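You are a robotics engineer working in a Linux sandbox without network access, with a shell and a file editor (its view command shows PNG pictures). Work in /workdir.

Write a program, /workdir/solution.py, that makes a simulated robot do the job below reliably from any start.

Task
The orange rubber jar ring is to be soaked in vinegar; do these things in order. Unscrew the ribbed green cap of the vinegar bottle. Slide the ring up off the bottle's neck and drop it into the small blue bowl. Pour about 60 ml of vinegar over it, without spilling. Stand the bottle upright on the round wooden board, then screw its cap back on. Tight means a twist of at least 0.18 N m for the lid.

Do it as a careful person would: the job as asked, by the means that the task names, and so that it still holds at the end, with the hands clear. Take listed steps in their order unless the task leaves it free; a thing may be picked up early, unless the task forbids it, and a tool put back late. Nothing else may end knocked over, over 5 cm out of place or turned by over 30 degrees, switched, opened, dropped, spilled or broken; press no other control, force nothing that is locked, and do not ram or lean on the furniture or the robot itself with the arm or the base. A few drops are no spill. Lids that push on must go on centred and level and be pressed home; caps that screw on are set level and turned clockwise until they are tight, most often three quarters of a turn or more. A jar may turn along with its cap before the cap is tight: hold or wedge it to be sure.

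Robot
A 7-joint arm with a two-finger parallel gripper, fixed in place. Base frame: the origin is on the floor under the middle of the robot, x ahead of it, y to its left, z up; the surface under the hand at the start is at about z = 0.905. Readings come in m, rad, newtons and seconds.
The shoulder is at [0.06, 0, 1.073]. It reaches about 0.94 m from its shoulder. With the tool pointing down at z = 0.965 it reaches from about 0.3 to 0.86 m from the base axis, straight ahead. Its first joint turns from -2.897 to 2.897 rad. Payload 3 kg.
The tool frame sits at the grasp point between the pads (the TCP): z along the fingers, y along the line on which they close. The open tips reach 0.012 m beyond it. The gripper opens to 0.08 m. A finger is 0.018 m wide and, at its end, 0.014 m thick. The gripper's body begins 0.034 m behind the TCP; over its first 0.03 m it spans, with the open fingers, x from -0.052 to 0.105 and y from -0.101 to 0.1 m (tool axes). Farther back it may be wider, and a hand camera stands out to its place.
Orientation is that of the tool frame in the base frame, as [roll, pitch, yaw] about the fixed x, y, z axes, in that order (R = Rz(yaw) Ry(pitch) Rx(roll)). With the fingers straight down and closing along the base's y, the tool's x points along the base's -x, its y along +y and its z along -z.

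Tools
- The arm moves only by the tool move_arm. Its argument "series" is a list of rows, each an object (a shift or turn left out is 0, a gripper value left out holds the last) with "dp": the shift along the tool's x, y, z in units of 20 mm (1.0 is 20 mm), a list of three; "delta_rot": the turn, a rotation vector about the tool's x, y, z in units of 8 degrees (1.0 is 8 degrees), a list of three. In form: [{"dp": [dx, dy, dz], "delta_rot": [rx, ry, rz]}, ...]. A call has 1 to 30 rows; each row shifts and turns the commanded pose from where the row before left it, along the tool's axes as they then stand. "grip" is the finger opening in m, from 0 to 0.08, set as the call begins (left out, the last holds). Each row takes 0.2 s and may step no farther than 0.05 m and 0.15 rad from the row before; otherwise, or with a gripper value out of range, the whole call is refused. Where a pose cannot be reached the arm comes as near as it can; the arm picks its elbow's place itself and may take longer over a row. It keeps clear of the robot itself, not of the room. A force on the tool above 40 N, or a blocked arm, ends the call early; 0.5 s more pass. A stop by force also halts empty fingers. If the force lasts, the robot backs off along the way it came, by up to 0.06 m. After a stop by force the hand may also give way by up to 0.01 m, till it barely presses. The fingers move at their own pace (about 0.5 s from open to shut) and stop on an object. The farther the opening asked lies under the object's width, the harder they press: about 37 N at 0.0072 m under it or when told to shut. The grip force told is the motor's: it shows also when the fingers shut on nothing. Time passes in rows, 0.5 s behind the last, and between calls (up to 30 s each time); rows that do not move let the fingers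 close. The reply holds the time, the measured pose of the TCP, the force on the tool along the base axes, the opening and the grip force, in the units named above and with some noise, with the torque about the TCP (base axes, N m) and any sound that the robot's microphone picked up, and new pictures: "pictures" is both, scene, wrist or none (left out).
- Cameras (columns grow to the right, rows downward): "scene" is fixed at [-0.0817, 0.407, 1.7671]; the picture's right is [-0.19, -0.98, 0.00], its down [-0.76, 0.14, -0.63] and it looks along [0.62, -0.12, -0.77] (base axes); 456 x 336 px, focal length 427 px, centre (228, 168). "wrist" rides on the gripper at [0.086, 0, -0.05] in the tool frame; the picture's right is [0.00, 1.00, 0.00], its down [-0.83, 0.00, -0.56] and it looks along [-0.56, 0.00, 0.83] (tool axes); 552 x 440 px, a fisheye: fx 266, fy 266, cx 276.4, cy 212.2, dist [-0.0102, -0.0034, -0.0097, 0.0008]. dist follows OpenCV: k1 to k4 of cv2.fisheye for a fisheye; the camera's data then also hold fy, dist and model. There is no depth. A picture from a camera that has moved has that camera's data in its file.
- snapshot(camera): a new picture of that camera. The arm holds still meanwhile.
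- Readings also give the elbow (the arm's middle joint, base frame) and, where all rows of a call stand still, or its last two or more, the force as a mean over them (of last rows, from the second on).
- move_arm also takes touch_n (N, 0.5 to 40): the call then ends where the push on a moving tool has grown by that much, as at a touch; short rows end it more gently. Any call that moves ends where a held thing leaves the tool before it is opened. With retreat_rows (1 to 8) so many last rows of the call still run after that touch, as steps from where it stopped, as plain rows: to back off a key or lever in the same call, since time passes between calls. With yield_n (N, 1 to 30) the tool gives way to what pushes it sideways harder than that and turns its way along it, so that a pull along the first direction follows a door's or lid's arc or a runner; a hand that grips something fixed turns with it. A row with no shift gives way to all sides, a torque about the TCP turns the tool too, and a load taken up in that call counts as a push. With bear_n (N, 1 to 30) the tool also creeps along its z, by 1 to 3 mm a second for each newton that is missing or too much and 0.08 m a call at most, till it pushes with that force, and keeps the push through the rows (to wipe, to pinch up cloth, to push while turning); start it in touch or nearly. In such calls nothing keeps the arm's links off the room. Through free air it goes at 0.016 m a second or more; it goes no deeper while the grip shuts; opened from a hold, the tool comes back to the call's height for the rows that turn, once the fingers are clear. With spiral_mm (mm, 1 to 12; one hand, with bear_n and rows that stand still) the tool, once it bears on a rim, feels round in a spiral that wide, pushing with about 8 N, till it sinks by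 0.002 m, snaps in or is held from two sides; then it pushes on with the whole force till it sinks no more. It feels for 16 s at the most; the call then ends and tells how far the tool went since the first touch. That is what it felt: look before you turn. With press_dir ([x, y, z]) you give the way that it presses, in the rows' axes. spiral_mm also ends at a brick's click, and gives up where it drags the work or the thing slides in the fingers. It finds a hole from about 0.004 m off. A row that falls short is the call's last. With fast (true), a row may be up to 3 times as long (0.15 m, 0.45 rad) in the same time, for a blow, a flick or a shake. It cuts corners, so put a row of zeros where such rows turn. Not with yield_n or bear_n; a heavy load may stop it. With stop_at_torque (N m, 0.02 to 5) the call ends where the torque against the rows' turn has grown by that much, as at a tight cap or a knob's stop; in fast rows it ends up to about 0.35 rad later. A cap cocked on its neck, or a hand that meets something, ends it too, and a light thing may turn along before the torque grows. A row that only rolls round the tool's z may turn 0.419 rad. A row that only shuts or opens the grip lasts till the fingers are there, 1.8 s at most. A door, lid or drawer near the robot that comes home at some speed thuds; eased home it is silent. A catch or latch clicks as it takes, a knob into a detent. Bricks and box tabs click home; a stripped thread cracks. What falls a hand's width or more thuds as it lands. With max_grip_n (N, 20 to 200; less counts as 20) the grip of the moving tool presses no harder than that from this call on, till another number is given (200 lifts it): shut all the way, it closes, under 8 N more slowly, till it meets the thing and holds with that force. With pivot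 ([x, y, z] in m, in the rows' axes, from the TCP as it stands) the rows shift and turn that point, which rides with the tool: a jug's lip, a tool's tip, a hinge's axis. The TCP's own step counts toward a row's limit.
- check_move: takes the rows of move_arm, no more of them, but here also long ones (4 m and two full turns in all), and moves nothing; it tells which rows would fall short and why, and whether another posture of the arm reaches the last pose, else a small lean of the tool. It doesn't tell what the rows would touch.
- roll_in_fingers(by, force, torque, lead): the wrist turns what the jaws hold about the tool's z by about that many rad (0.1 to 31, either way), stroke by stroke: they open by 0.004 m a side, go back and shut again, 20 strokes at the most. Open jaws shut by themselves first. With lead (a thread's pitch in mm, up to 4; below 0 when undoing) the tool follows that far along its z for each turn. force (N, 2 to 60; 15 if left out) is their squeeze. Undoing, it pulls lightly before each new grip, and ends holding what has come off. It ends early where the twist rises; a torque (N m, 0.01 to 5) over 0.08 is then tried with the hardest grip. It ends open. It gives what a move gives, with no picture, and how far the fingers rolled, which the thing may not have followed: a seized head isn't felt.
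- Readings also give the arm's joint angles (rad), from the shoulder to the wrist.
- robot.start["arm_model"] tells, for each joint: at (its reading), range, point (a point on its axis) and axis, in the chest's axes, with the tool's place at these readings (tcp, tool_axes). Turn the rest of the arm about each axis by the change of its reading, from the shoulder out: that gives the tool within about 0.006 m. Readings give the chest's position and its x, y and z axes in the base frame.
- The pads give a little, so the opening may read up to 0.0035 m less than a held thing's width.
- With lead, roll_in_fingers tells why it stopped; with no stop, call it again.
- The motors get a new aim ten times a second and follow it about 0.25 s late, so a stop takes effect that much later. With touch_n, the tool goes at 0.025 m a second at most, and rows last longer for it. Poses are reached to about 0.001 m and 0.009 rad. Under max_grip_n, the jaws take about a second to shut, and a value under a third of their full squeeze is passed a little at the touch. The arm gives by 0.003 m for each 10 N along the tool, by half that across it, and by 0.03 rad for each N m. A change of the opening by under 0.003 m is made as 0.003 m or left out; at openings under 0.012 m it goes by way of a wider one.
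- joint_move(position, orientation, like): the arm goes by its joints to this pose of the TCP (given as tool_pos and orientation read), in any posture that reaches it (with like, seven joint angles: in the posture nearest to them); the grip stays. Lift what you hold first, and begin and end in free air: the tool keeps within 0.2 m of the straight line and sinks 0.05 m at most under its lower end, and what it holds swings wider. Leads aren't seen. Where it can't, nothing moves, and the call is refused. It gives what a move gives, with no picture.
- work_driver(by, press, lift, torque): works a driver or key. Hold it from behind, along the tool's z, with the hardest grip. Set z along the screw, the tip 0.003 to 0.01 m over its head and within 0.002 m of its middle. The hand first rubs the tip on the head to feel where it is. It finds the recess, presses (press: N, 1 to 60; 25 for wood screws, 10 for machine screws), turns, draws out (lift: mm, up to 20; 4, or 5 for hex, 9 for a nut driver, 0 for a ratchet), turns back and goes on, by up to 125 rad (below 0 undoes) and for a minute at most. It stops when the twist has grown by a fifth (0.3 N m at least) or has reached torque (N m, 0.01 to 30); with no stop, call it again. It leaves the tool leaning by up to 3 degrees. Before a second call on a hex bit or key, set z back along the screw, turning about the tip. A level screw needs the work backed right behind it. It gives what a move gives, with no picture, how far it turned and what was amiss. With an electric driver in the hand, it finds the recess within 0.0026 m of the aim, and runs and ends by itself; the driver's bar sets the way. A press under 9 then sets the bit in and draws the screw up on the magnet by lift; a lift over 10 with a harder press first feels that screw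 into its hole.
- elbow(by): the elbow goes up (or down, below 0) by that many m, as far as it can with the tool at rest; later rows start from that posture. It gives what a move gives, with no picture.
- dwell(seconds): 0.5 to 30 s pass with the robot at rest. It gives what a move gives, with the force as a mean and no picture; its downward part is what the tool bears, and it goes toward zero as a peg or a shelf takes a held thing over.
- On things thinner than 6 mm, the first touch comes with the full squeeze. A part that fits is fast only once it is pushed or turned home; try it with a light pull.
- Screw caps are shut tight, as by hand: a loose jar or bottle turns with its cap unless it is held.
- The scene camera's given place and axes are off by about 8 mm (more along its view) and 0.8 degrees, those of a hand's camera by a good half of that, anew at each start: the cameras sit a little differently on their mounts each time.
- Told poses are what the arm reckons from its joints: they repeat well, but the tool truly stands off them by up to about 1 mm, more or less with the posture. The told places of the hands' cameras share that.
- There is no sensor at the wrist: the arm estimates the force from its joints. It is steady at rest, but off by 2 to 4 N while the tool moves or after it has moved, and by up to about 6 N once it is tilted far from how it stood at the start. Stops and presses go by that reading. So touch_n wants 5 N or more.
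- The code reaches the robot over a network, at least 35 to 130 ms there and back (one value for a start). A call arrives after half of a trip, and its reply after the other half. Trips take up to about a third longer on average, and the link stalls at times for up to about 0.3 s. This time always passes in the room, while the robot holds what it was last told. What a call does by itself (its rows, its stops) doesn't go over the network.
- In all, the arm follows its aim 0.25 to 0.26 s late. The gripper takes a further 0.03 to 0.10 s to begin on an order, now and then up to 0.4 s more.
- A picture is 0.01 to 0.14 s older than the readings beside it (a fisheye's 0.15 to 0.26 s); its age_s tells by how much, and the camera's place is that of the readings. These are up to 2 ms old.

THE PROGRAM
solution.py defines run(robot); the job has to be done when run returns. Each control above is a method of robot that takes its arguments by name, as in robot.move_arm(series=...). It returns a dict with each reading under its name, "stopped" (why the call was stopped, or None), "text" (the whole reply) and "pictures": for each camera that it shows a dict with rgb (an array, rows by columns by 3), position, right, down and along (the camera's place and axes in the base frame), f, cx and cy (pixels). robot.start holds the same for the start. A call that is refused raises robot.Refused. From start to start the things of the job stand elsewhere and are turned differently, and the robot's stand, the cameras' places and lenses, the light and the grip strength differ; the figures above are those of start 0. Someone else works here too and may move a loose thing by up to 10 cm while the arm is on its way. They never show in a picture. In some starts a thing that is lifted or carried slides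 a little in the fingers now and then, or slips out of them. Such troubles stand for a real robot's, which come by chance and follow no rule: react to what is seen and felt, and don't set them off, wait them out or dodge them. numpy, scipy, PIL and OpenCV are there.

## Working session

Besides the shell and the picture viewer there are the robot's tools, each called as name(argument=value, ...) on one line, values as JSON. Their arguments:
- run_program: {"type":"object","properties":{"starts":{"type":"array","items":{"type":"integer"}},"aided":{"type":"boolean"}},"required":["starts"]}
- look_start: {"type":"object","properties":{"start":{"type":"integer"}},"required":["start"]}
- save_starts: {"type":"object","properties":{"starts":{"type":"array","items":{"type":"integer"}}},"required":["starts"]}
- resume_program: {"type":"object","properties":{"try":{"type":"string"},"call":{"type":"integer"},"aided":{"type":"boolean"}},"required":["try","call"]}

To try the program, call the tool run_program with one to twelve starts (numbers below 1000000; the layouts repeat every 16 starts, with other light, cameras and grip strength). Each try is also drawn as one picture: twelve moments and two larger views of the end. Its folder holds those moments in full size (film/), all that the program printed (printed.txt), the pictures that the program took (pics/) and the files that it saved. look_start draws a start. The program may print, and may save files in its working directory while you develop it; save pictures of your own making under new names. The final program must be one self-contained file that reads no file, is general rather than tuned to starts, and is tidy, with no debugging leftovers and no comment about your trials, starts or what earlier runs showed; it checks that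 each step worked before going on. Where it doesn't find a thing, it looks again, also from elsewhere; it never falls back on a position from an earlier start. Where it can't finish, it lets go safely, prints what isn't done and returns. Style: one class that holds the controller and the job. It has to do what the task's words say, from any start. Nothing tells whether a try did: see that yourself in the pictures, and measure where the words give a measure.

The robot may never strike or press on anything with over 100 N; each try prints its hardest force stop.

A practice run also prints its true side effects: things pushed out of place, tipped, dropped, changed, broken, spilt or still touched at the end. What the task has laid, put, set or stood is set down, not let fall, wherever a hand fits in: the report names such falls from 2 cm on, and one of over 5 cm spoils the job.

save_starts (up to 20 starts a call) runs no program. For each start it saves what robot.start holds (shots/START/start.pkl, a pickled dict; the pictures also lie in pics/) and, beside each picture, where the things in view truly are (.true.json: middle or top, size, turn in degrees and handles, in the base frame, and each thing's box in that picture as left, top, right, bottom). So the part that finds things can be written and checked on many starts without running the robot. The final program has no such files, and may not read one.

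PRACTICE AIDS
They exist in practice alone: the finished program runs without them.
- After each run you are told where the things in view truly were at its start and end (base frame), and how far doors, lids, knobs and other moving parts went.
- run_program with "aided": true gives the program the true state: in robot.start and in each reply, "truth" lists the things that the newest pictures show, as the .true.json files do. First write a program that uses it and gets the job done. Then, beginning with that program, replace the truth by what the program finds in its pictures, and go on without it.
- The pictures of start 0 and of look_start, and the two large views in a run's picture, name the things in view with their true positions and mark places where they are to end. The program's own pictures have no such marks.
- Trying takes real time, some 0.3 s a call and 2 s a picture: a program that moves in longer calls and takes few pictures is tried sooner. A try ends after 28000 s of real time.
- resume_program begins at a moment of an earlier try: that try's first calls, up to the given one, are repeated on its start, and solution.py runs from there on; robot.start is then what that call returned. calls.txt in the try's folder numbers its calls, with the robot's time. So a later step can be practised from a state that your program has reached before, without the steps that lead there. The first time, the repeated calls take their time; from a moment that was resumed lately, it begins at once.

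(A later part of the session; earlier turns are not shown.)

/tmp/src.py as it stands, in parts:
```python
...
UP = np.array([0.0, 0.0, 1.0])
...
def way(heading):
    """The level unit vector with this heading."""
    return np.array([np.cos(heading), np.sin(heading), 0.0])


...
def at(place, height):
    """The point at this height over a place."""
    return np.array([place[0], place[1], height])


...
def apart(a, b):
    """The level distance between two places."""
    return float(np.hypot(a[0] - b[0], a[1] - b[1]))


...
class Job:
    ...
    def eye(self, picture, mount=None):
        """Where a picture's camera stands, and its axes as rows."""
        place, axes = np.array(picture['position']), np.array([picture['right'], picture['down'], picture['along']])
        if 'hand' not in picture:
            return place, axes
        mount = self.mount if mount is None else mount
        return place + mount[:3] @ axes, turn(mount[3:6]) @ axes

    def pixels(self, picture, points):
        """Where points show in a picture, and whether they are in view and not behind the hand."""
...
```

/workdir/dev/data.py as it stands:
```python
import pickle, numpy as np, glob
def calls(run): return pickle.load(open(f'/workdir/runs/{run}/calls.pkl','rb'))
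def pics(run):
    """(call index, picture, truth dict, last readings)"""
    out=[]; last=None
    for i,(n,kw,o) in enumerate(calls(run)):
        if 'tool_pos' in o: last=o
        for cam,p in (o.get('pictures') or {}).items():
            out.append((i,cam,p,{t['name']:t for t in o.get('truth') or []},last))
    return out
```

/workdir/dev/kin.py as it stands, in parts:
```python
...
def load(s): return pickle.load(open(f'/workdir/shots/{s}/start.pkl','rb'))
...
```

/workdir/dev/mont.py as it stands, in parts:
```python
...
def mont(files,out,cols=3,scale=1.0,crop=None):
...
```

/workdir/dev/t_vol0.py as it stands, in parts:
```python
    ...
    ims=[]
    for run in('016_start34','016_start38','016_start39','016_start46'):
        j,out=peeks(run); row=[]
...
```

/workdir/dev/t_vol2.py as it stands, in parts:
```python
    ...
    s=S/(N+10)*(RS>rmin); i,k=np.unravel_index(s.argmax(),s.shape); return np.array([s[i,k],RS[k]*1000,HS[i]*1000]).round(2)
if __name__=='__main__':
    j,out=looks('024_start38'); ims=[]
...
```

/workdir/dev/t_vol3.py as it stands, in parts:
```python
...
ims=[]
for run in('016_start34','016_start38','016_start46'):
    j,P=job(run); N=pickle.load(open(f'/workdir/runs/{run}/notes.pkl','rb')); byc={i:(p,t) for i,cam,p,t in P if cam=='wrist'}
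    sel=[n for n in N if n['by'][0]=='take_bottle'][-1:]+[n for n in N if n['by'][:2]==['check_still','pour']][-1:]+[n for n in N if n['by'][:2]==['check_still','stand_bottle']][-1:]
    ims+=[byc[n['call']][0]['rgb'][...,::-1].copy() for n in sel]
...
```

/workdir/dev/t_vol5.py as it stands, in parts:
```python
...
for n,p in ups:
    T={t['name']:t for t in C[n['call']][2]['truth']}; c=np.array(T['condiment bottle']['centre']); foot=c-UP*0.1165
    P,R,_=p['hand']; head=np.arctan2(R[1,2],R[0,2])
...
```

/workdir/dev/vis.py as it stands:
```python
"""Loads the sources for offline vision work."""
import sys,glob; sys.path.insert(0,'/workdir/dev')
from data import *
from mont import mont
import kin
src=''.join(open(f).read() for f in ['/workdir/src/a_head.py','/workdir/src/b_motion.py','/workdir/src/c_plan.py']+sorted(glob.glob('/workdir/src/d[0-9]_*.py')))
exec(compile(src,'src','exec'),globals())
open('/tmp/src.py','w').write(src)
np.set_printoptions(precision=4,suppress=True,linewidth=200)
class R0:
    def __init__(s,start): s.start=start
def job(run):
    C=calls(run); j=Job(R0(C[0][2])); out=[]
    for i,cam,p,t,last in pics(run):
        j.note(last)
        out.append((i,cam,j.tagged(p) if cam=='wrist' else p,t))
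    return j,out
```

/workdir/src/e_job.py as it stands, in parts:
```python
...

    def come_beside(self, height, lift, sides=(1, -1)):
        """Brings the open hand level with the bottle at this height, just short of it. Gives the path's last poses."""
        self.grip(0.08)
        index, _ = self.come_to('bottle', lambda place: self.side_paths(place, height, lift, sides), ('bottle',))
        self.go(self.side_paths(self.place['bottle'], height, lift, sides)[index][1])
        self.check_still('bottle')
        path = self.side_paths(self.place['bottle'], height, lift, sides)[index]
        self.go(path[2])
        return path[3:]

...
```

View /tmp/m.png

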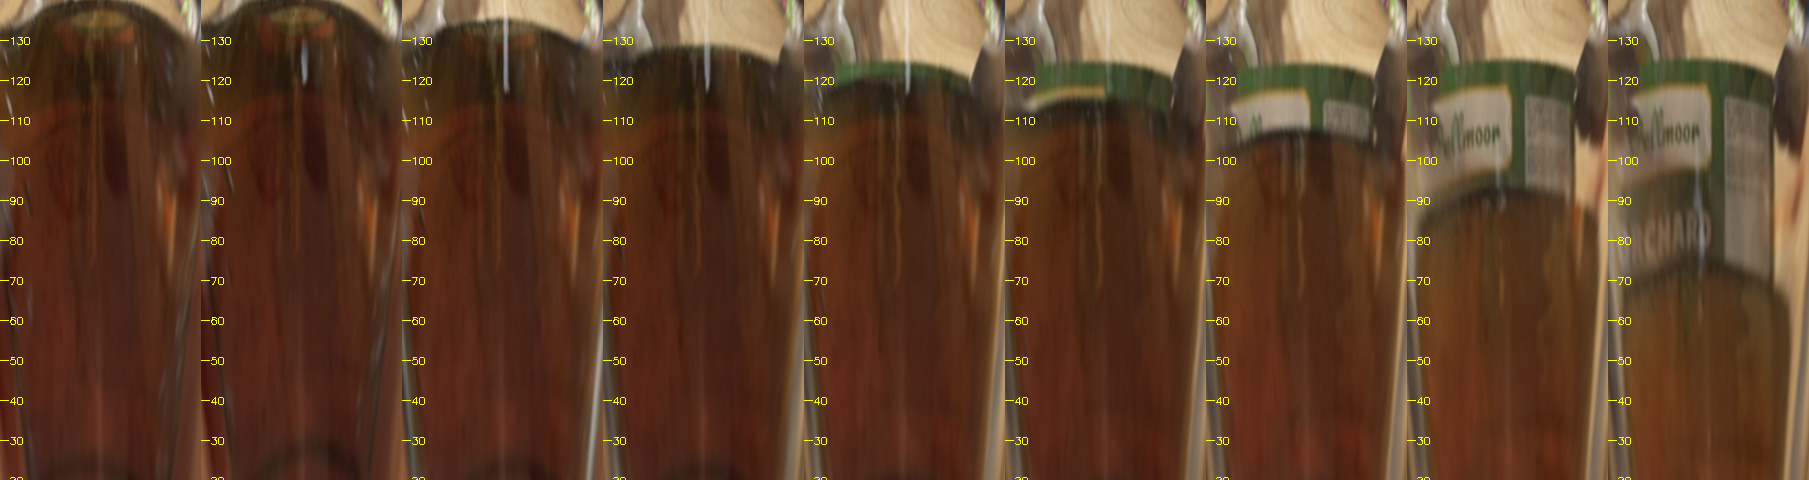

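```bash
cd /workdir/dev; cat > t_band2.py <<'EOF'
from vis import *
import pickle
def band_looks(runs):
    out=[]
    for run in runs:
        j,P=job(run); N=pickle.load(open(f'/workdir/runs/{run}/notes.pkl','rb')); byc={i:(p,t) for i,cam,p,t in P if cam=='wrist'}
        for n in N:
            if n['worn']==[] and n['held']!='bottle' and n['by'][0] in('come_to','check_still') and n['by'][1] in('aim_at','come_beside','stand_bottle'):
                p,t=byc[n['call']]
                if 'condiment bottle' not in t: continue
                c=np.array(t['condiment bottle']['centre']); foot=at(c,n['place']['bottle'][2])
                if apart(p['hand'][0],c)<0.12: out.append((run,j,n,p,foot))
    return out
if __name__=='__main__':
    ims=[]
    for run,j,n,p,foot in band_looks(['016_start34','016_start38','016_start39','016_start46']):
        j.mount,j.table,j.wood=n['mount'],n['table'],n['wood']
        u,v,_=j.pixels(p,(foot+UP*0.215)[None]); u,v=int(u[0]),int(v[0]); S=3
        im=cv2.copyMakeBorder(p['rgb'][...,::-1].copy(),100,100,100,100,0)[v+100-45:v+100+45,u+100-50:u+100+50]
        im=cv2.resize(im,None,fx=S,fy=S,interpolation=cv2.INTER_CUBIC)
        o=np.array([way(a) for a in np.linspace(0,6.28,40)])
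        for h,r,col in((0.210,0.0152,(0,0,255)),(0.214,0.0152,(255,0,0)),(0.233,0.0135,(0,255,255))):
            a,b,_=j.pixels(p,foot+UP*h+o*r)
            for x,y in zip(a,b): cv2.circle(im,(int((x-u+50.5)*S),int((y-v+45.5)*S)),1,col,-1)
        e=j.eye(p)[0]-foot-UP*0.212
        cv2.putText(im,'%s %s dep %.0f d %.0f tb %.1f'%(run[-2:],n['by'][1][:6],np.degrees(np.arctan2(e[2],np.hypot(*e[:2]))),np.linalg.norm(e)*1000,(n['table']-0.905)*1000),(3,14),0,0.45,(0,255,255),1); ims.append(im)
    mont(ims,'/tmp/m.png',5)
EOF
python3 t_band2.py
```

```text
(no output)
```

View /tmp/m.png

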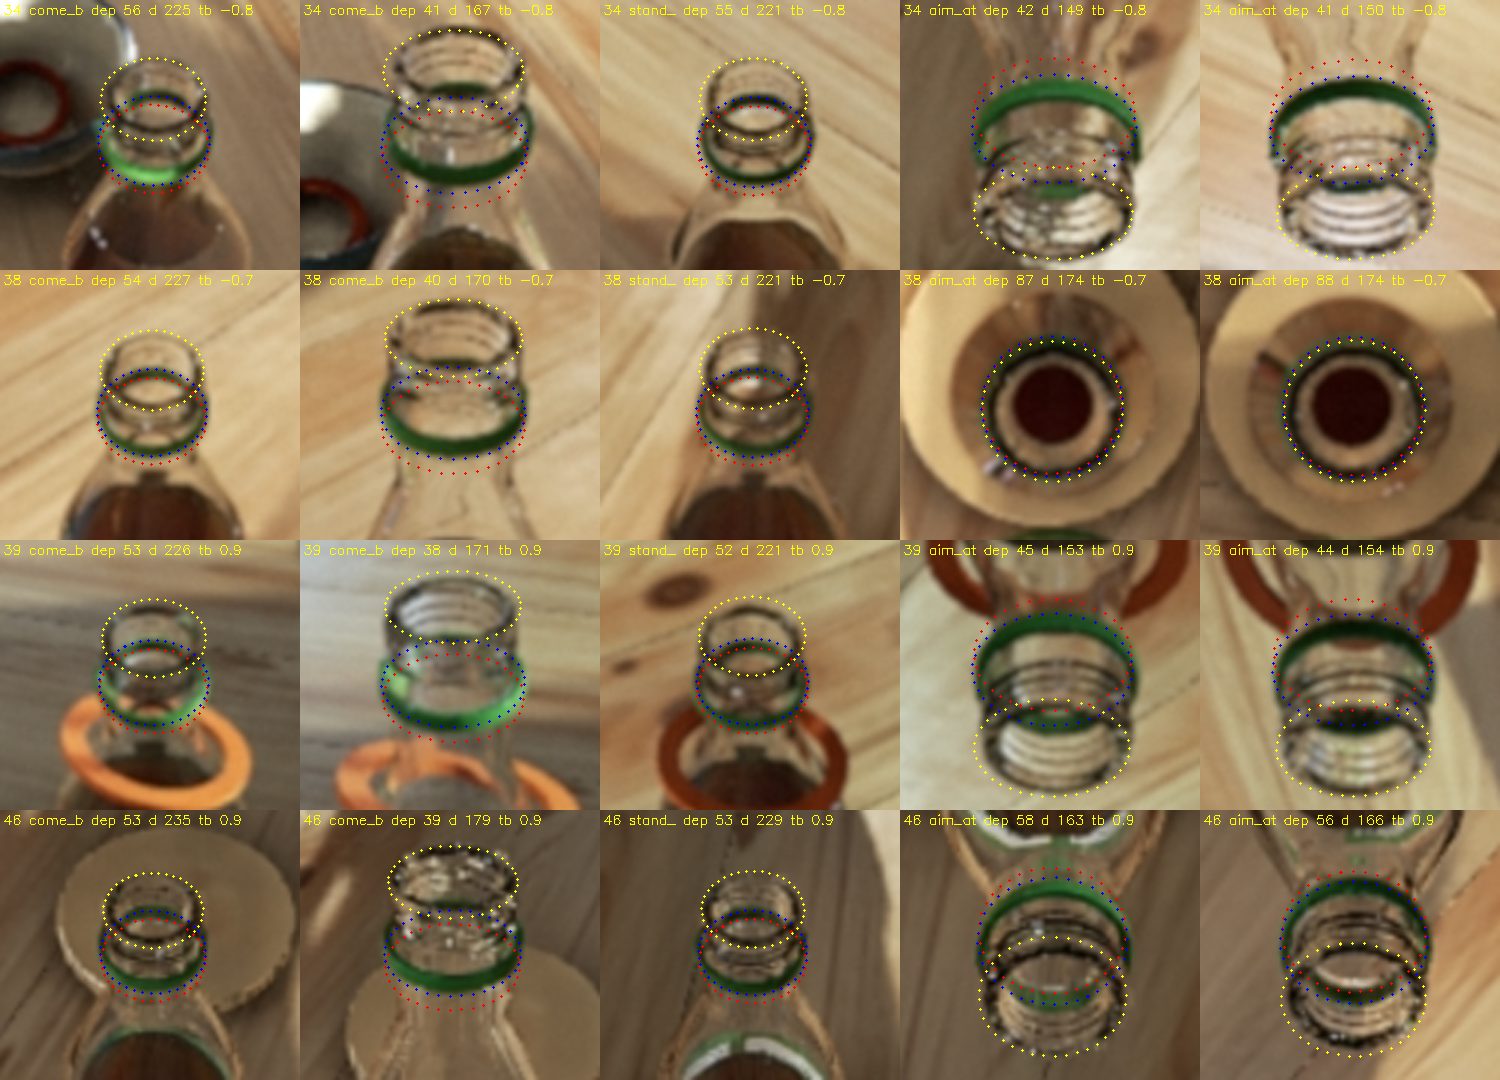

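```bash
cd /workdir; wc -l src/*.py; cat src/a_head.py src/b_motion.py
```

```text
  130 src/a_head.py
   87 src/b_motion.py
  157 src/c_plan.py
  144 src/d1_camera.py
   66 src/d2_things.py
  108 src/d3_find.py
  394 src/e_job.py
    3 src/f_tail.py
   95 src/z_dev.py
 1184 total
"""Soaks a jar ring in vinegar.

The robot unscrews the bottle's cap, slides the ring off the neck into the bowl, pours 60 ml over it,
stands the bottle on the board and screws the cap back on. Lengths are in metres, angles in radians.
"""
import itertools

import cv2
import numpy as np
from scipy.optimize import least_squares
from scipy.spatial import cKDTree
from scipy.spatial.transform import Rotation

UP = np.array([0.0, 0.0, 1.0])
DEG = np.pi / 180

# The things of the job. Heights count from what the thing stands on.
TABLE_GUESS = 0.905
BOTTLE_R, BOTTLE_H, SHOULDER_H = 0.033, 0.233, 0.175
BAND_R, BAND_SEAT = 0.0152, 0.212       # the green band that stays on the neck
CAP_R, CAP_H, CAP_SEAT = 0.016, 0.018, 0.218
RING_R, RING_HOLE_R, RING_SEAT = 0.030, 0.023, 0.1725
BOWL_R, BOWL_H = 0.065, 0.066
BOARD_R, BOARD_H = 0.075, 0.014

# The hand as spheres in the tool frame: x, y, z, radius.
FINGER_SPHERES = [(0, y, z, 0.012) for y in (-0.047, 0.047) for z in (0.0, -0.02)]
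HAND_SPHERES = [(0, y, -0.068, 0.035) for y in (-0.068, -0.025, 0.025, 0.068)] + [
    (0.045, 0, -0.07, 0.033), (0.083, 0, -0.062, 0.027), (0, 0, -0.13, 0.055), (0, 0, -0.19, 0.055),
    (0, 0, -0.25, 0.055)]

# Round parts: the tint that shows them, the slope of a faint edge, and whether the tint rises outward at each radius.
GREEN, BLUE, LIGHT = 0, 1, 2
CIRCLES = {
    'ring': (GREEN, 25.0, {RING_R: 1, RING_HOLE_R: -1}),
    'band': (GREEN, 40.0, {0.0165: -1, 0.013: 1}),
    'bowl': (BLUE, 12.0, {BOWL_R + 0.001: -1}),
    'board': (LIGHT, 10.0, {BOARD_R: -1}),
}

ENOUGH = {'cap': 0.5, 'ring': 0.25, 'band': 0.36, 'bowl': 0.42, 'board': 0.3}   # the least fit that counts as seen

GRASP_H = 0.115         # where the fingers take the bottle's body
GRASP_BACK = 0.003      # how far short of the bottle's axis they stay
THREAD_RISE = 0.003     # how far the cap rises on its thread
LEANS = ((0, 0, 200), (10, 180, 140), (18, 180, 130), (18, 180, 100), (30, 0, 100), (38, 0, 100), (38, 0, 80),
         (45, 0, 80), (45, 0, 60), (45, 0, 45))     # ways to hold the cap: tilt, roll and stroke in degrees
LEAST_WIDTH = {'cap': 0.014, 'bottle': 0.05}
WANTED_ML = 60.0
FIRST_TIP = 66 * DEG    # nothing flows before this
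NEWTON_PER_ML = 0.0099


def turn(vector):
    """The rotation matrix of a rotation vector."""
    return Rotation.from_rotvec(vector).as_matrix()


def unturn(matrix):
    """The rotation vector of a rotation matrix."""
    return Rotation.from_matrix(matrix).as_rotvec()


def way(heading):
    """The level unit vector with this heading."""
    return np.array([np.cos(heading), np.sin(heading), 0.0])


def attitude(heading, tilt, roll=0.0):
    """Tool axes whose z leans by tilt from straight down toward heading; at roll 0 the camera is on top."""
    z = way(heading) * np.sin(tilt) - UP * np.cos(tilt)
    x = way(heading) * np.cos(tilt) + UP * np.sin(tilt)
    return np.column_stack([x, np.cross(z, x), z]) @ turn([0, 0, roll])


def roll_pitch_yaw(matrix):
    """Angles about the fixed axes, well defined also for a level tool."""
    yaw = np.arctan2(matrix[1, 0], matrix[0, 0]) if np.hypot(matrix[0, 0], matrix[1, 0]) > 1e-6 else 0.0
    rest = turn([0, 0, -yaw]) @ matrix
    return [float(np.arctan2(-rest[1, 2], rest[1, 1])), float(np.arctan2(-rest[2, 0], rest[0, 0])), float(yaw)]


def between(start, end, step, swing):
    """The poses after start on the straight way to end, at most step and swing apart."""
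    (p0, r0), (p1, r1) = start, end
    spin = unturn(r0.T @ r1)
    count = max(1, int(np.ceil(max(np.linalg.norm(p1 - p0) / step, np.linalg.norm(spin) / swing) - 1e-9)))
    return [(p0 + (p1 - p0) * k / count, r0 @ turn(spin * k / count)) for k in range(1, count + 1)]


def at(place, height):
    """The point at this height over a place."""
    return np.array([place[0], place[1], height])


def level_grid(middle, reach, cell):
    """A square of points round middle, x growing with the rows and y with the columns."""
    steps = np.arange(-round(reach / cell), round(reach / cell) + 1) * cell
    return middle + np.stack(np.meshgrid(steps, steps, [0.0], indexing='ij'), -1)[:, :, 0]


def level_hit(origins, rays, height):
    """Where rays meet the level plane at this height."""
    return origins + rays * ((height - origins[..., 2]) / rays[..., 2])[..., None]


def ramp(values, zero, one):
    return np.clip((values - zero) / (one - zero), 0, 1)


def blur(image, sigma):
    return cv2.GaussianBlur(image, (0, 0), sigma)


def apart(a, b):
    """The level distance between two places."""
    return float(np.hypot(a[0] - b[0], a[1] - b[1]))


def shifted(lines, count):
    """Each line's values so many places farther out."""
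    return lines[:, np.clip(np.arange(lines.shape[1]) + count, 0, lines.shape[1] - 1)]


def green_edge(colours, tints, cell):
    """Along each line, how much like the outer edge of something green each place is."""
    step, gap = max(1, round(0.0004 / cell)), max(1, round(0.0013 / cell))
    change = np.linalg.norm(shifted(colours, step) - shifted(colours, -step), axis=2)
    change *= np.clip((shifted(tints[..., 0], -gap) - shifted(tints[..., 0], gap) - 0.1) / 0.25, 0, 1)
    return change / np.maximum(change.max(1, keepdims=True), 10)


class Job:
    """The controller and the job. A step that goes wrong raises RuntimeError and is taken up again."""

    def __init__(self, robot):
        self.robot = robot
        self.load_arm(robot.start)
        self.note(robot.start)
        self.aim = (self.p, self.r)     # the pose last commanded
        self.table = TABLE_GUESS
        self.mount = np.zeros(6)        # how far the wrist camera sits off its told pose
        self.wood = {}                  # the tints of wood, for each camera
        self.place = {}                 # where the foot of each thing was last seen
        self.bare = np.empty((0, 3))    # places on the bare table
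        self.tall = None                # places where other things rise high over it
        self.worn = ['cap', 'ring']     # what the bottle has on
        self.held = None
        self.lean = None                # how the hand takes the cap: tilt, roll, stroke
        self.poured = 0.0
        self.tip = FIRST_TIP            # how far the bottle has been tipped

    # ------------------------------------------------------------------ moving

    def note(self, reply):
        self.reply = reply
        self.p = np.array(reply['tool_pos'])
        self.r = Rotation.from_euler('xyz', reply['orientation']).as_matrix()
        self.q = np.array(reply['joint angles'])
        self.width = reply['grip_width']
        return reply

    def follow(self, poses, **options):
        """Runs the tool through these poses, a row for each, and tells whether it got to the last one."""
        for first in range(0, len(poses), 30):
            rows = []
            for p, r in poses[first:first + 30]:
                rows.append({'dp': (self.aim[1].T @ (p - self.aim[0]) / 0.02).tolist(),
                             'delta_rot': (unturn(self.aim[1].T @ r) / (8 * DEG)).tolist()})
                self.aim = (p, r)
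            reply = self.note(self.robot.move_arm(series=rows, **options))
            stop = reply['stopped'] or ('out of reach' if 'out of reach' in reply['text'] else '')
            if stop:
                touched = 'as much as was asked' in stop
                self.aim = (self.p, self.aim[1] if touched else self.r)
                if touched or (self.held == 'ring' and 'left the tool' in stop):
                    return False
                raise RuntimeError(f'the arm was stopped: {stop}')
            if self.held in LEAST_WIDTH and self.width < LEAST_WIDTH[self.held]:
                raise RuntimeError(f'the {self.held} left the fingers')
        return True

    def go(self, *poses, step=0.04, swing=0.14, **options):
        """Goes through poses that may lie far apart, on straight lines."""
        return self.follow([pose for a, b in zip((self.aim, *poses), poses) for pose in between(a, b, step, swing)],
                           **options)

    def shift(self, vector, **options):
        return self.go((self.aim[0] + vector, self.aim[1]), **options)

    def go_exactly(self, pose):
        """Goes to a pose in free air and takes up what the arm is left short of it."""
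        self.go(pose, step=0.02)
        if np.linalg.norm(self.p - pose[0]) > 0.0006:
            self.aim = (self.p, self.aim[1])
            self.go(pose, step=0.02)

    def grip(self, opening):
        self.follow([self.aim], grip=opening)
        return self.width

    def travel(self, paths, meant=()):
        """Goes to the first pose of the best of these paths and gives its index, or None if none will do."""
        chosen = self.choose(paths, meant)
        if chosen is None:
            return None
        index, route = chosen
        ps, rs, _, _ = self.forward(route)
        ps[-1], rs[-1] = paths[index][0]
        for q, p, r in zip(route, ps, rs):
            self.note(self.robot.joint_move(position=p.tolist(), orientation=roll_pitch_yaw(r), like=q.tolist()))
            self.aim = (p, r)
            if self.reply['stopped']:
                self.aim = (self.p, self.r)
                raise RuntimeError(f'the arm was stopped: {self.reply["stopped"]}')
        return index
```

```bash
cd /workdir; cat src/c_plan.py src/d1_camera.py src/d2_things.py
```

```text
    # ------------------------------------------------------------------ kinematics and planning

    def load_arm(self, start):
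        model, chest = start['arm_model'], np.array(start['chest position'])
        self.rest = np.array(model['at'])
        self.limits = np.array(model['range']).T
        self.pivots = np.array(model['point']) + chest
        self.axes = np.array(model['axis']) / np.linalg.norm(model['axis'], axis=1)[:, None]
        self.rest_p = np.array(model['tcp']) + chest
        self.rest_r = turn(unturn(np.array(model['tool_axes']).T))
        self.shoulder = self.pivots[1]

    def bearing(self, place):
        return np.arctan2(place[1] - self.shoulder[1], place[0] - self.shoulder[0])

    def forward(self, q):
        """Tool positions, tool axes, joint points and joint axes for a stack of postures."""
        rot, shift = np.tile(np.eye(3), (len(q), 1, 1)), np.zeros((len(q), 3))
        points, axes = np.empty((len(q), 7, 3)), np.empty((len(q), 7, 3))
        for i in range(7):
            points[:, i], axes[:, i] = rot @ self.pivots[i] + shift, rot @ self.axes[i]
            cross = np.cross(np.eye(3), self.axes[i])
            angle = (q[:, i] - self.rest[i])[:, None, None]
            rot = rot @ (np.eye(3) + np.sin(angle) * cross + (1 - np.cos(angle)) * (cross @ cross))
            shift = points[:, i] - rot @ self.pivots[i]
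        return rot @ self.rest_p + shift, rot @ self.rest_r, points, axes

    def solve(self, q, p, r, rounds):
        """Least-change inverse kinematics for a stack of poses: postures, errors left and dexterity."""
        for k in range(rounds + 1):
            now_p, now_r, points, axes = self.forward(q)
            error = np.concatenate([p - now_p, 0.3 * unturn(r @ now_r.transpose(0, 2, 1))], 1)
            jacobian = np.concatenate([np.cross(axes, now_p[:, None] - points), 0.3 * axes], 2)
            square = jacobian.transpose(0, 2, 1) @ jacobian
            if k < rounds:
                change = (jacobian @ np.linalg.solve(square + 1e-4 * np.eye(6), error[..., None]))[..., 0]
                change *= np.minimum(1, 0.5 / (np.abs(change).max(1, keepdims=True) + 1e-9))
                q = np.clip(q + change, *self.limits)
        return q, np.linalg.norm(error, axis=1), np.sqrt(np.abs(np.linalg.eigvalsh(square)[:, 0]))

    def obstacles(self):
        """What stands on the table, as named upright cylinders: place, radius, top."""
        shapes = {'bottle': [(BOTTLE_R, SHOULDER_H), (CAP_R, CAP_SEAT + CAP_H)], 'bowl': [(BOWL_R, BOWL_H)],
                  'board': [(BOARD_R, BOARD_H)], 'cap': [(CAP_R, CAP_H)], 'ring': []}
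        return [(name, place, radius, place[2] + height) for name, place in self.place.items() if name != self.held
                for radius, height in shapes[name]]

    def held_spheres(self):
        if self.held == 'bottle':
            return ([(h - GRASP_H, 0, GRASP_BACK, BOTTLE_R) for h in (0.03, 0.07, 0.11, 0.14)]
                    + [(h - GRASP_H, 0, GRASP_BACK, 0.02) for h in (0.18, 0.22)])
        return {'cap': [(0, 0, 0.004, 0.02)], 'ring': [(0, 0, 0, 0.038)]}.get(self.held, [])

    def clearance(self, q, meant=()):
        """The least gap of arm, hand and held thing for a stack of postures.

        The hand may come close to what is named in meant; the arm never may.
        """
        p, r, points, axes = self.forward(q)
        tips = np.array(FINGER_SPHERES + self.held_spheres())
        hand = np.vstack([tips, HAND_SPHERES])
        elbow, wrist = points[:, 3], points[:, 4]
        arm = np.stack([elbow, (elbow + wrist) / 2, wrist + 0.05 * axes[:, 5], wrist - 0.05 * axes[:, 5]], 1)
        centres = np.concatenate([p[:, None] + hand[:, :3] @ r.transpose(0, 2, 1), arm], 1)
        radii = np.concatenate([hand[:, 3], [0.09, 0.075, 0.068, 0.068]])
        gaps = centres[..., 2] - radii - self.table
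        if 'table' in meant:
            gaps[:, :len(tips)] = 1.0
        for name, place, radius, top in self.obstacles():
            side = np.linalg.norm(centres[..., :2] - place[:2], axis=-1) - radius
            gap = np.hypot(np.maximum(side, 0), np.maximum(centres[..., 2] - top, 0)) - radii
            if name in meant:
                gap[:, :len(tips) + 6] = 1.0
            gaps = np.minimum(gaps, gap)
        if self.tall is not None:
            # Stereo places these less surely, so they make a way dear long before they bar it.
            gap = self.tall.query(centres)[0] - radii - 0.015
            gaps = np.minimum(gaps, 0.012 + np.maximum(0.5 * gap, 0.1 * gap))
        return gaps.min(1)

    def seeds(self, place):
        bearing = self.bearing(place)
        return np.array([self.q] + [[bearing - 0.5 * swivel, 0.4, swivel, 1.6, forearm, 1.4, hand]
                                    for swivel in (-0.8, 0.0, 0.8) for forearm in (-1.4, 0.0, 1.4)
                                    for hand in (-2.6, -0.8, 1.0)])

    def rate(self, paths, meant=()):
        """Ranks the ways to run through any of these equally long lists of poses.

        Gives (cost, index of the path, first posture, last posture), cheapest first.
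        """
        seeds = self.seeds(paths[0][0][0])
        ps = np.array([[p for p, _ in path] for path in paths])
        rs = np.array([[r for _, r in path] for path in paths])
        index = np.repeat(np.arange(len(paths)), len(seeds))
        first, error, _ = self.solve(np.tile(seeds, (len(paths), 1)), ps[index, 0], rs[index, 0], 16)
        keep = error < 1e-3
        first, index = first[keep], index[keep]
        q, cost = first, np.zeros(len(first))
        for k in range(ps.shape[1]):
            if not len(q):
                return []
            q, error, dexterity = self.solve(q, ps[index, k], rs[index, k], 3)
            room = np.minimum(q - self.limits[0], self.limits[1] - q)
            room[:, 3] = np.minimum(room[:, 3], q[:, 3] - 0.5)
            gap = self.clearance(q, meant)
            elbow = self.forward(q)[2][:, 3, 2] - self.shoulder[2]
            cost = np.maximum(cost, 2 * np.exp(-room / 0.15).sum(1) + 3 * np.exp(-np.maximum(gap, 0) / 0.02)
                              + 0.04 / (dexterity + 1e-3) + 0.5 * np.exp(-elbow / 0.1) + 3 * np.maximum(0, -0.3 - q[:, 1]))
            keep = (error < 1e-3) & (room.min(1) > 0.08) & (gap > 0.008) & (q[:, 1] > -0.75) & (elbow > 0.05)
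            q, first, index, cost = q[keep], first[keep], index[keep], cost[keep]
        return [(cost[i], index[i], first[i], q[i]) for i in np.argsort(cost)]

    def raised(self, q, rise):
        """The posture near q that holds the tool so much higher and a little nearer."""
        p, r, _, _ = self.forward(q[None])
        return self.solve(q[None], p + rise * (UP - 0.3 * way(self.bearing(p[0]))), r, 8)[0][0]

    def leg(self, start, goal, least_gap):
        """The stops of a clear move by the joints from start to goal, or None."""
        line = np.linspace(start, goal, 25)
        ps, rs, _, _ = self.forward(line)
        if self.clearance(line).min() < least_gap or (self.held == 'bottle' and rs[:, 2, 0].min() < np.cos(20 * DEG)):
            return None
        for stops in ([24], [12, 24], [6, 12, 18, 24]):
            parts = [ps[a:b + 1] for a, b in zip([0] + stops, stops)]
            if all(np.linalg.norm(part - np.linspace(part[0], part[-1], len(part)), axis=1).max() < 0.15
                   and part[:, 2].min() > min(part[0, 2], part[-1, 2]) - 0.035 for part in parts):
                return list(line[stops])
        return None

    def route(self, start, goal):
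        """Postures that lead from start to goal clear of everything, going higher where they must, or None."""
        least_gap = min(0.03, self.clearance(np.array([start, goal])).min() - 0.003)
        for rises in ({}, {0.5: 0.1}, {0: 0.2}, {1: 0.2}, {0.5: 0.22}, {0: 0.2, 1: 0.2},
                      {0: 0.2, 0.5: 0.3, 1: 0.2}):
            vias = [self.raised(start + share * (goal - start), rise) for share, rise in rises.items()]
            legs = [self.leg(a, b, least_gap) for a, b in zip([start] + vias, vias + [goal])]
            if all(legs):
                return np.array(sum(legs, []))
        return None

    def choose(self, paths, meant=()):
        """The best path that the arm can get to from where it is: its index and the route, or None.

        With the open bottle in the hand the forearm cannot roll over to the other side.
        """
        reluctance = 0.3 if self.held == 'bottle' else 0.1
        ranked = [(cost + reluctance * np.abs(first - self.q).max(), index, first)
                  for cost, index, first, _ in self.rate(paths, meant)
                  if self.held != 'bottle' or first[4] * self.q[4] > 0]
        for _, index, first in sorted(ranked, key=lambda item: item[0])[:60]:
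            route = self.route(self.q, first)
            if route is not None:
                return index, route
        return None


    # ------------------------------------------------------------------ cameras

    def look(self):
        """A new picture of the wrist camera, taken once the arm has settled."""
        self.follow([self.aim] * 2, pictures='wrist')
        return self.tagged(self.reply['pictures']['wrist'])

    def tagged(self, picture):
        """A wrist picture together with the hand's state, which tells what the hand hides in it."""
        return dict(picture, hand=(self.p, self.r, self.width))

    def eye(self, picture, mount=None):
        """Where a picture's camera stands, and its axes as rows."""
        place, axes = np.array(picture['position']), np.array([picture['right'], picture['down'], picture['along']])
        if 'hand' not in picture:
            return place, axes
        mount = self.mount if mount is None else mount
        return place + mount[:3] @ axes, turn(mount[3:6]) @ axes

    def pixels(self, picture, points):
        """Where points show in a picture, and whether they are in view and not behind the hand."""
        place, axes = self.eye(picture)
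        x, y, z = np.moveaxis((points - place) @ axes.T, -1, 0)
        if picture.get('model') == 'fisheye':
            off = np.hypot(x, y) + 1e-12
            angle = np.arctan2(off, z)
            scale = angle * np.polyval([*picture['dist'][::-1], 1], angle ** 2) / off
            seen = angle < 1.02
        else:
            scale, seen = 1 / np.maximum(z, 1e-3), z > 0
        u, v = picture['cx'] + picture['f'] * scale * x, picture['cy'] + picture.get('fy', picture['f']) * scale * y
        rows, columns = picture['rgb'].shape[:2]
        seen &= (u > 1) & (u < columns - 2) & (v > 1) & (v < rows - 2)
        if 'hand' in picture:
            p, r, width = picture['hand']
            origin, ray = (place - p) @ r, (points - place) @ r
            share = -origin[0] / np.minimum(ray[..., 0], -1e-6)
            side, ahead = np.abs(origin[1] + share * ray[..., 1]) - width / 2, origin[2] + share * ray[..., 2]
            seen &= ~((share < 1.1) & ((ahead < -0.022) | ((ahead < 0.022) & (side > -0.006) & (side < 0.036))))
        return u.astype(np.float32), v.astype(np.float32), seen

    def sample(self, picture, points, image=None):
        """The colours (or the values of an image made from the picture) at a grid of points, and which are seen."""
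        u, v, seen = self.pixels(picture, points)
        image = picture['rgb'].astype(np.float32) if image is None else image
        return cv2.remap(image, u, v, cv2.INTER_LINEAR, borderMode=cv2.BORDER_REPLICATE), seen

    def grain(self, picture, grid):
        """The fine pattern of what lies on a level grid, and where it is seen steeply enough."""
        grey, seen = self.sample(picture, grid, np.log(picture['rgb'].mean(2, dtype=np.float32) + 10))
        ray = grid - self.eye(picture)[0]
        seen &= np.hypot(ray[..., 0], ray[..., 1]) < -1.3 * ray[..., 2]
        fine = blur(grey, 1.0) - blur(grey, 4.0)
        return fine / np.sqrt(blur(fine ** 2, 8.0) + 0.006 ** 2), seen

    def matches(self, pictures, middle, reach):
        """Patches of the table that two of the pictures share: their indices, the two places and the sharpness."""
        cell, half = 0.0016, 14
        grid = level_grid(at(middle, self.table), 0.36, cell)
        slack = int(reach / cell) + 1
        grains = [self.grain(picture, grid) for picture in pictures]
        inner = [cv2.erode(seen.astype(np.uint8), np.ones((2 * half + 3,) * 2), borderValue=0) for _, seen in grains]
        stations = range(half + slack, len(grid) - half - slack, 22)
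        found = []
        for a, b in itertools.combinations(range(len(pictures)), 2):
            for i, j in itertools.product(stations, stations):
                if not (inner[a][i, j] and inner[b][i, j]):
                    continue
                patch = grains[a][0][i - half:i + half + 1, j - half:j + half + 1]
                wide = half + slack
                fit = cv2.matchTemplate(grains[b][0][i - wide:i + wide + 1, j - wide:j + wide + 1], patch,
                                        cv2.TM_CCOEFF_NORMED)
                row, column = np.unravel_index(fit.argmax(), fit.shape)
                if fit[row, column] < 0.7 or not (0 < row < 2 * slack and 0 < column < 2 * slack):
                    continue
                n = fit[row - 1:row + 2, column - 1:column + 2].astype(float)
                skew = (n[0, 2] + n[2, 0] - n[0, 0] - n[2, 2]) / 4
                bend = np.array([[2 * n[1, 1] - n[0, 1] - n[2, 1], skew], [skew, 2 * n[1, 1] - n[1, 0] - n[1, 2]]])
                bend += 1e-3 * np.eye(2)
                if np.linalg.eigvalsh(bend)[0] > 1e-3:
                    rest = np.linalg.solve(bend, [n[2, 1] - n[0, 1], n[1, 2] - n[1, 0]]) / 2
                    shift = (np.array([row, column]) - slack + np.clip(rest, -1, 1)) * cell
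                    found.append((a, b, grid[i, j], grid[i, j] + [*shift, 0], np.linalg.cholesky(bend / 0.2)))
        return found

    def calibrate(self, pictures, middle):
        """Finds how the wrist camera sits, and the table's height, by making the table's grain agree between views.

        Gives the places where it agrees, which are bare table, or None if they are too few.
        """
        usual, spread = np.append(np.zeros(6), TABLE_GUESS), np.array([0.008] * 3 + [0.01] * 4)
        for reach, scales in ((0.035, (0.006, 0.003, 0.0015)), (0.008, (0.001, 0.0006, 0.0006))):
            found = self.matches(pictures, middle, reach)
            if len(found) < 60:
                return None
            a, b, first, second, sharpness = (np.array(column) for column in zip(*found))
            places, axes = (np.array(column) for column in zip(*map(self.eye, pictures)))
            sight = np.einsum('nij,nj->ni', axes[a], first - places[a])

            def misfit(x):
                """How far each patch, carried from its first view to its second, lands from where it was found."""
                new_places, new_axes = (np.array(column) for column in zip(*(self.eye(each, x) for each in pictures)))
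                spot = level_hit(new_places[a], np.einsum('nij,ni->nj', new_axes[a], sight), x[6])
                ray = np.einsum('nij,nj->ni', (axes.transpose(0, 2, 1) @ new_axes)[b], spot - new_places[b])
                return np.einsum('nij,ni->nj', sharpness, (level_hit(places[b], ray, self.table) - second)[:, :2])

            x = np.append(self.mount, self.table)
            for scale in scales:
                weight = 0.3 / np.hypot(scale, np.linalg.norm(misfit(x), axis=1, keepdims=True) ** 2 / scale)
                x = least_squares(lambda x: np.append(weight * misfit(x), (x - usual) / spread), x, x_scale=spread,
                                  max_nfev=3).x
            agree = np.linalg.norm(misfit(x), axis=1) < 0.001
            self.mount, self.table = x[:6], x[6]
        return first[agree] if agree.sum() >= 50 else None

    def tall_things(self, pictures):
        """Places where something rises high over the table, by stereo along a row of side-looking pictures."""
        greys = [np.log(picture['rgb'].mean(2, dtype=np.float32) + 10) for picture in pictures]
        nearness = np.arange(0.2, 5.0, 0.09)
        found = []
        for k in range(len(pictures) - 1):
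            place = (self.eye(pictures[k])[0] + self.eye(pictures[k + 1])[0]) / 2
            along = self.eye(pictures[k])[1][2] + self.eye(pictures[k + 1])[1][2]
            rise, heading = np.meshgrid(np.arange(-0.6, 0.27, 0.005), np.arange(-0.6, 0.6, 0.005), indexing='ij')
            heading += np.arctan2(along[1], along[0])
            rays = np.dstack([np.cos(heading), np.sin(heading), rise])
            fits = []
            for near in nearness:
                (a, seen_a), (b, seen_b) = (self.sample(pictures[i], place + rays / near, greys[i]) for i in (k, k + 1))
                a, b = np.gradient(a, axis=1), np.gradient(b, axis=1)
                fits.append(2 * blur(a * b * (seen_a & seen_b), 2.5) / (blur(a * a + b * b, 2.5) + 0.03 ** 2))
            fits = np.array(fits)
            best = fits.argmax(0)
            rival = np.where(np.abs(np.arange(len(nearness))[:, None, None] - best) > 3, fits, 0).max(0)
            found.append((place + rays / nearness[best][..., None])[(fits.max(0) > 0.7) & (fits.max(0) > rival + 0.25)])
        points = np.concatenate(found)
        points = points[(points[:, 2] > self.table + 0.12) & (np.linalg.norm(points - self.shoulder, axis=1) < 1.2)]
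        cells, counts = np.unique(np.rint(points / 0.03), axis=0, return_counts=True)
        cells = cells[counts >= 12] * 0.03
        for place, radius in ((self.place['bottle'], 0.09), (pictures[0]['hand'][0], 0.25)):
            cells = cells[np.linalg.norm(cells[:, :2] - place[:2], axis=1) > radius]
        cells = cells[(np.linalg.norm(cells[:, None] - cells, axis=2) < 0.075).sum(1) >= 4]
        return cKDTree(cells) if len(cells) else None

    # ------------------------------------------------------------------ finding things

    def tints(self, picture):
        """How much greener than red, and how much bluer than the rest, each pixel is than the wood of the room."""
        if 'tints' not in picture:
            red, green, blue = np.moveaxis(picture['rgb'].astype(np.float32) + 12, -1, 0)
            tints = np.log(np.dstack([green / red, 2 * blue / (red + green), red + green + blue]))
            key = 'hand' in picture
            if key not in self.wood:
                woody = (red > 70) & (red < 255) & (tints[..., BLUE] < np.percentile(tints[red > 70, BLUE], 70))
                self.wood[key] = np.median(tints[woody], axis=0)
            picture['tints'] = tints - self.wood[key]
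        return picture['tints']

    def evidence(self, part, picture, middle, reach, cell):
        """Level maps round middle: how well a part fits at each place, and what share of it would be seen there."""
        radius = max(CIRCLES[part][2]) if part in CIRCLES else CAP_R
        margin = round((radius + 0.018) / cell)
        grid = level_grid(middle, (round(reach / cell) + margin) * cell, cell)
        tints, seen = self.sample(picture, grid, self.tints(picture))
        ray = grid - self.eye(picture)[0]
        seen &= np.hypot(ray[..., 0], ray[..., 1]) < -2.5 * ray[..., 2]
        offsets = level_grid(np.zeros(3), margin * cell, cell)
        distance = np.linalg.norm(offsets, axis=2) + 1e-9

        def mean(image, low, high, factor=1.0):
            zone = ramp(distance, low - cell, low) * ramp(distance, high + cell, high)
            total = cv2.filter2D(np.float32(image * seen), -1, np.float32(zone * factor / zone.sum()))
            return total[margin:-margin, margin:-margin]

        if part not in CIRCLES:
            green = ramp(tints[..., GREEN], 0.25, 0.5) * ramp(tints[..., BLUE], 0.6, 0.4)
            return mean(green, 0, 0.013) - mean(green, 0.026, 0.032), mean(1.0, 0, 0.013)
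        channel, faint, edges = CIRCLES[part]
        slope = np.gradient(blur(tints[..., channel], 0.7), cell)
        size = np.sqrt(slope[0] ** 2 + slope[1] ** 2 + faint ** 2)
        fit = sum(sense * mean(slope[k] / size, r, r, offsets[..., k] / distance) for r, sense in edges.items()
                  for k in (0, 1)) / len(edges)
        if part == 'board':
            # Wood on wood: its edge may run either way in the light, and its tint is the table's.
            slope, outward = (slope[0] + 1j * slope[1]) / size, (offsets[..., 0] + 1j * offsets[..., 1]) / distance
            fit = 0.3 * fit + 0.7 * sum(mean(take(slope ** 2), radius, radius, take(outward ** 2))
                                        for take in (np.real, np.imag))
            fit *= ramp(mean(tints[..., BLUE], 0.055, 0.07) - mean(tints[..., BLUE], 0.08, 0.09), 0.25, 0.08)
        return fit, mean(1.0, radius, radius)

    def outline(self, picture, place, radius, heights, strength, reach, slack):
        """Fits the outline of an upright cylinder near a place: its place, its radius and how much of it shows.

        strength rates the edges along lines that cross the outline outward.
        """
        outward = np.array([way(heading) for heading in np.linspace(0, 2 * np.pi, 60, endpoint=False)])
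        facing = outward @ (self.eye(picture)[0] - place) > radius
        cell = reach / 14
        offsets = np.arange(-1.5 * reach - slack - 8 * cell, 1.5 * reach + slack + 8 * cell, cell)
        points = place + UP * np.where(facing, *heights)[:, None, None] + outward[:, None] * (radius + offsets)[:, None]
        colours, seen = self.sample(picture, points)
        edges = strength(colours, self.sample(picture, points, self.tints(picture))[0], cell) * seen
        shifts = level_grid(np.zeros(3), reach, cell).reshape(-1, 3)
        growths = np.linspace(-slack, slack, 2 * int(slack / cell) + 1)
        index = np.rint(((shifts @ outward.T)[:, None] + growths[:, None] - offsets[0]) / cell).astype(int)
        score = edges[np.arange(len(outward)), index].mean(2)
        weight = np.maximum(score - 0.9 * score.max(), 1e-12)
        weight /= weight.sum()
        return place + weight.sum(1) @ shifts, radius + weight.sum(0) @ growths, score.max()
```

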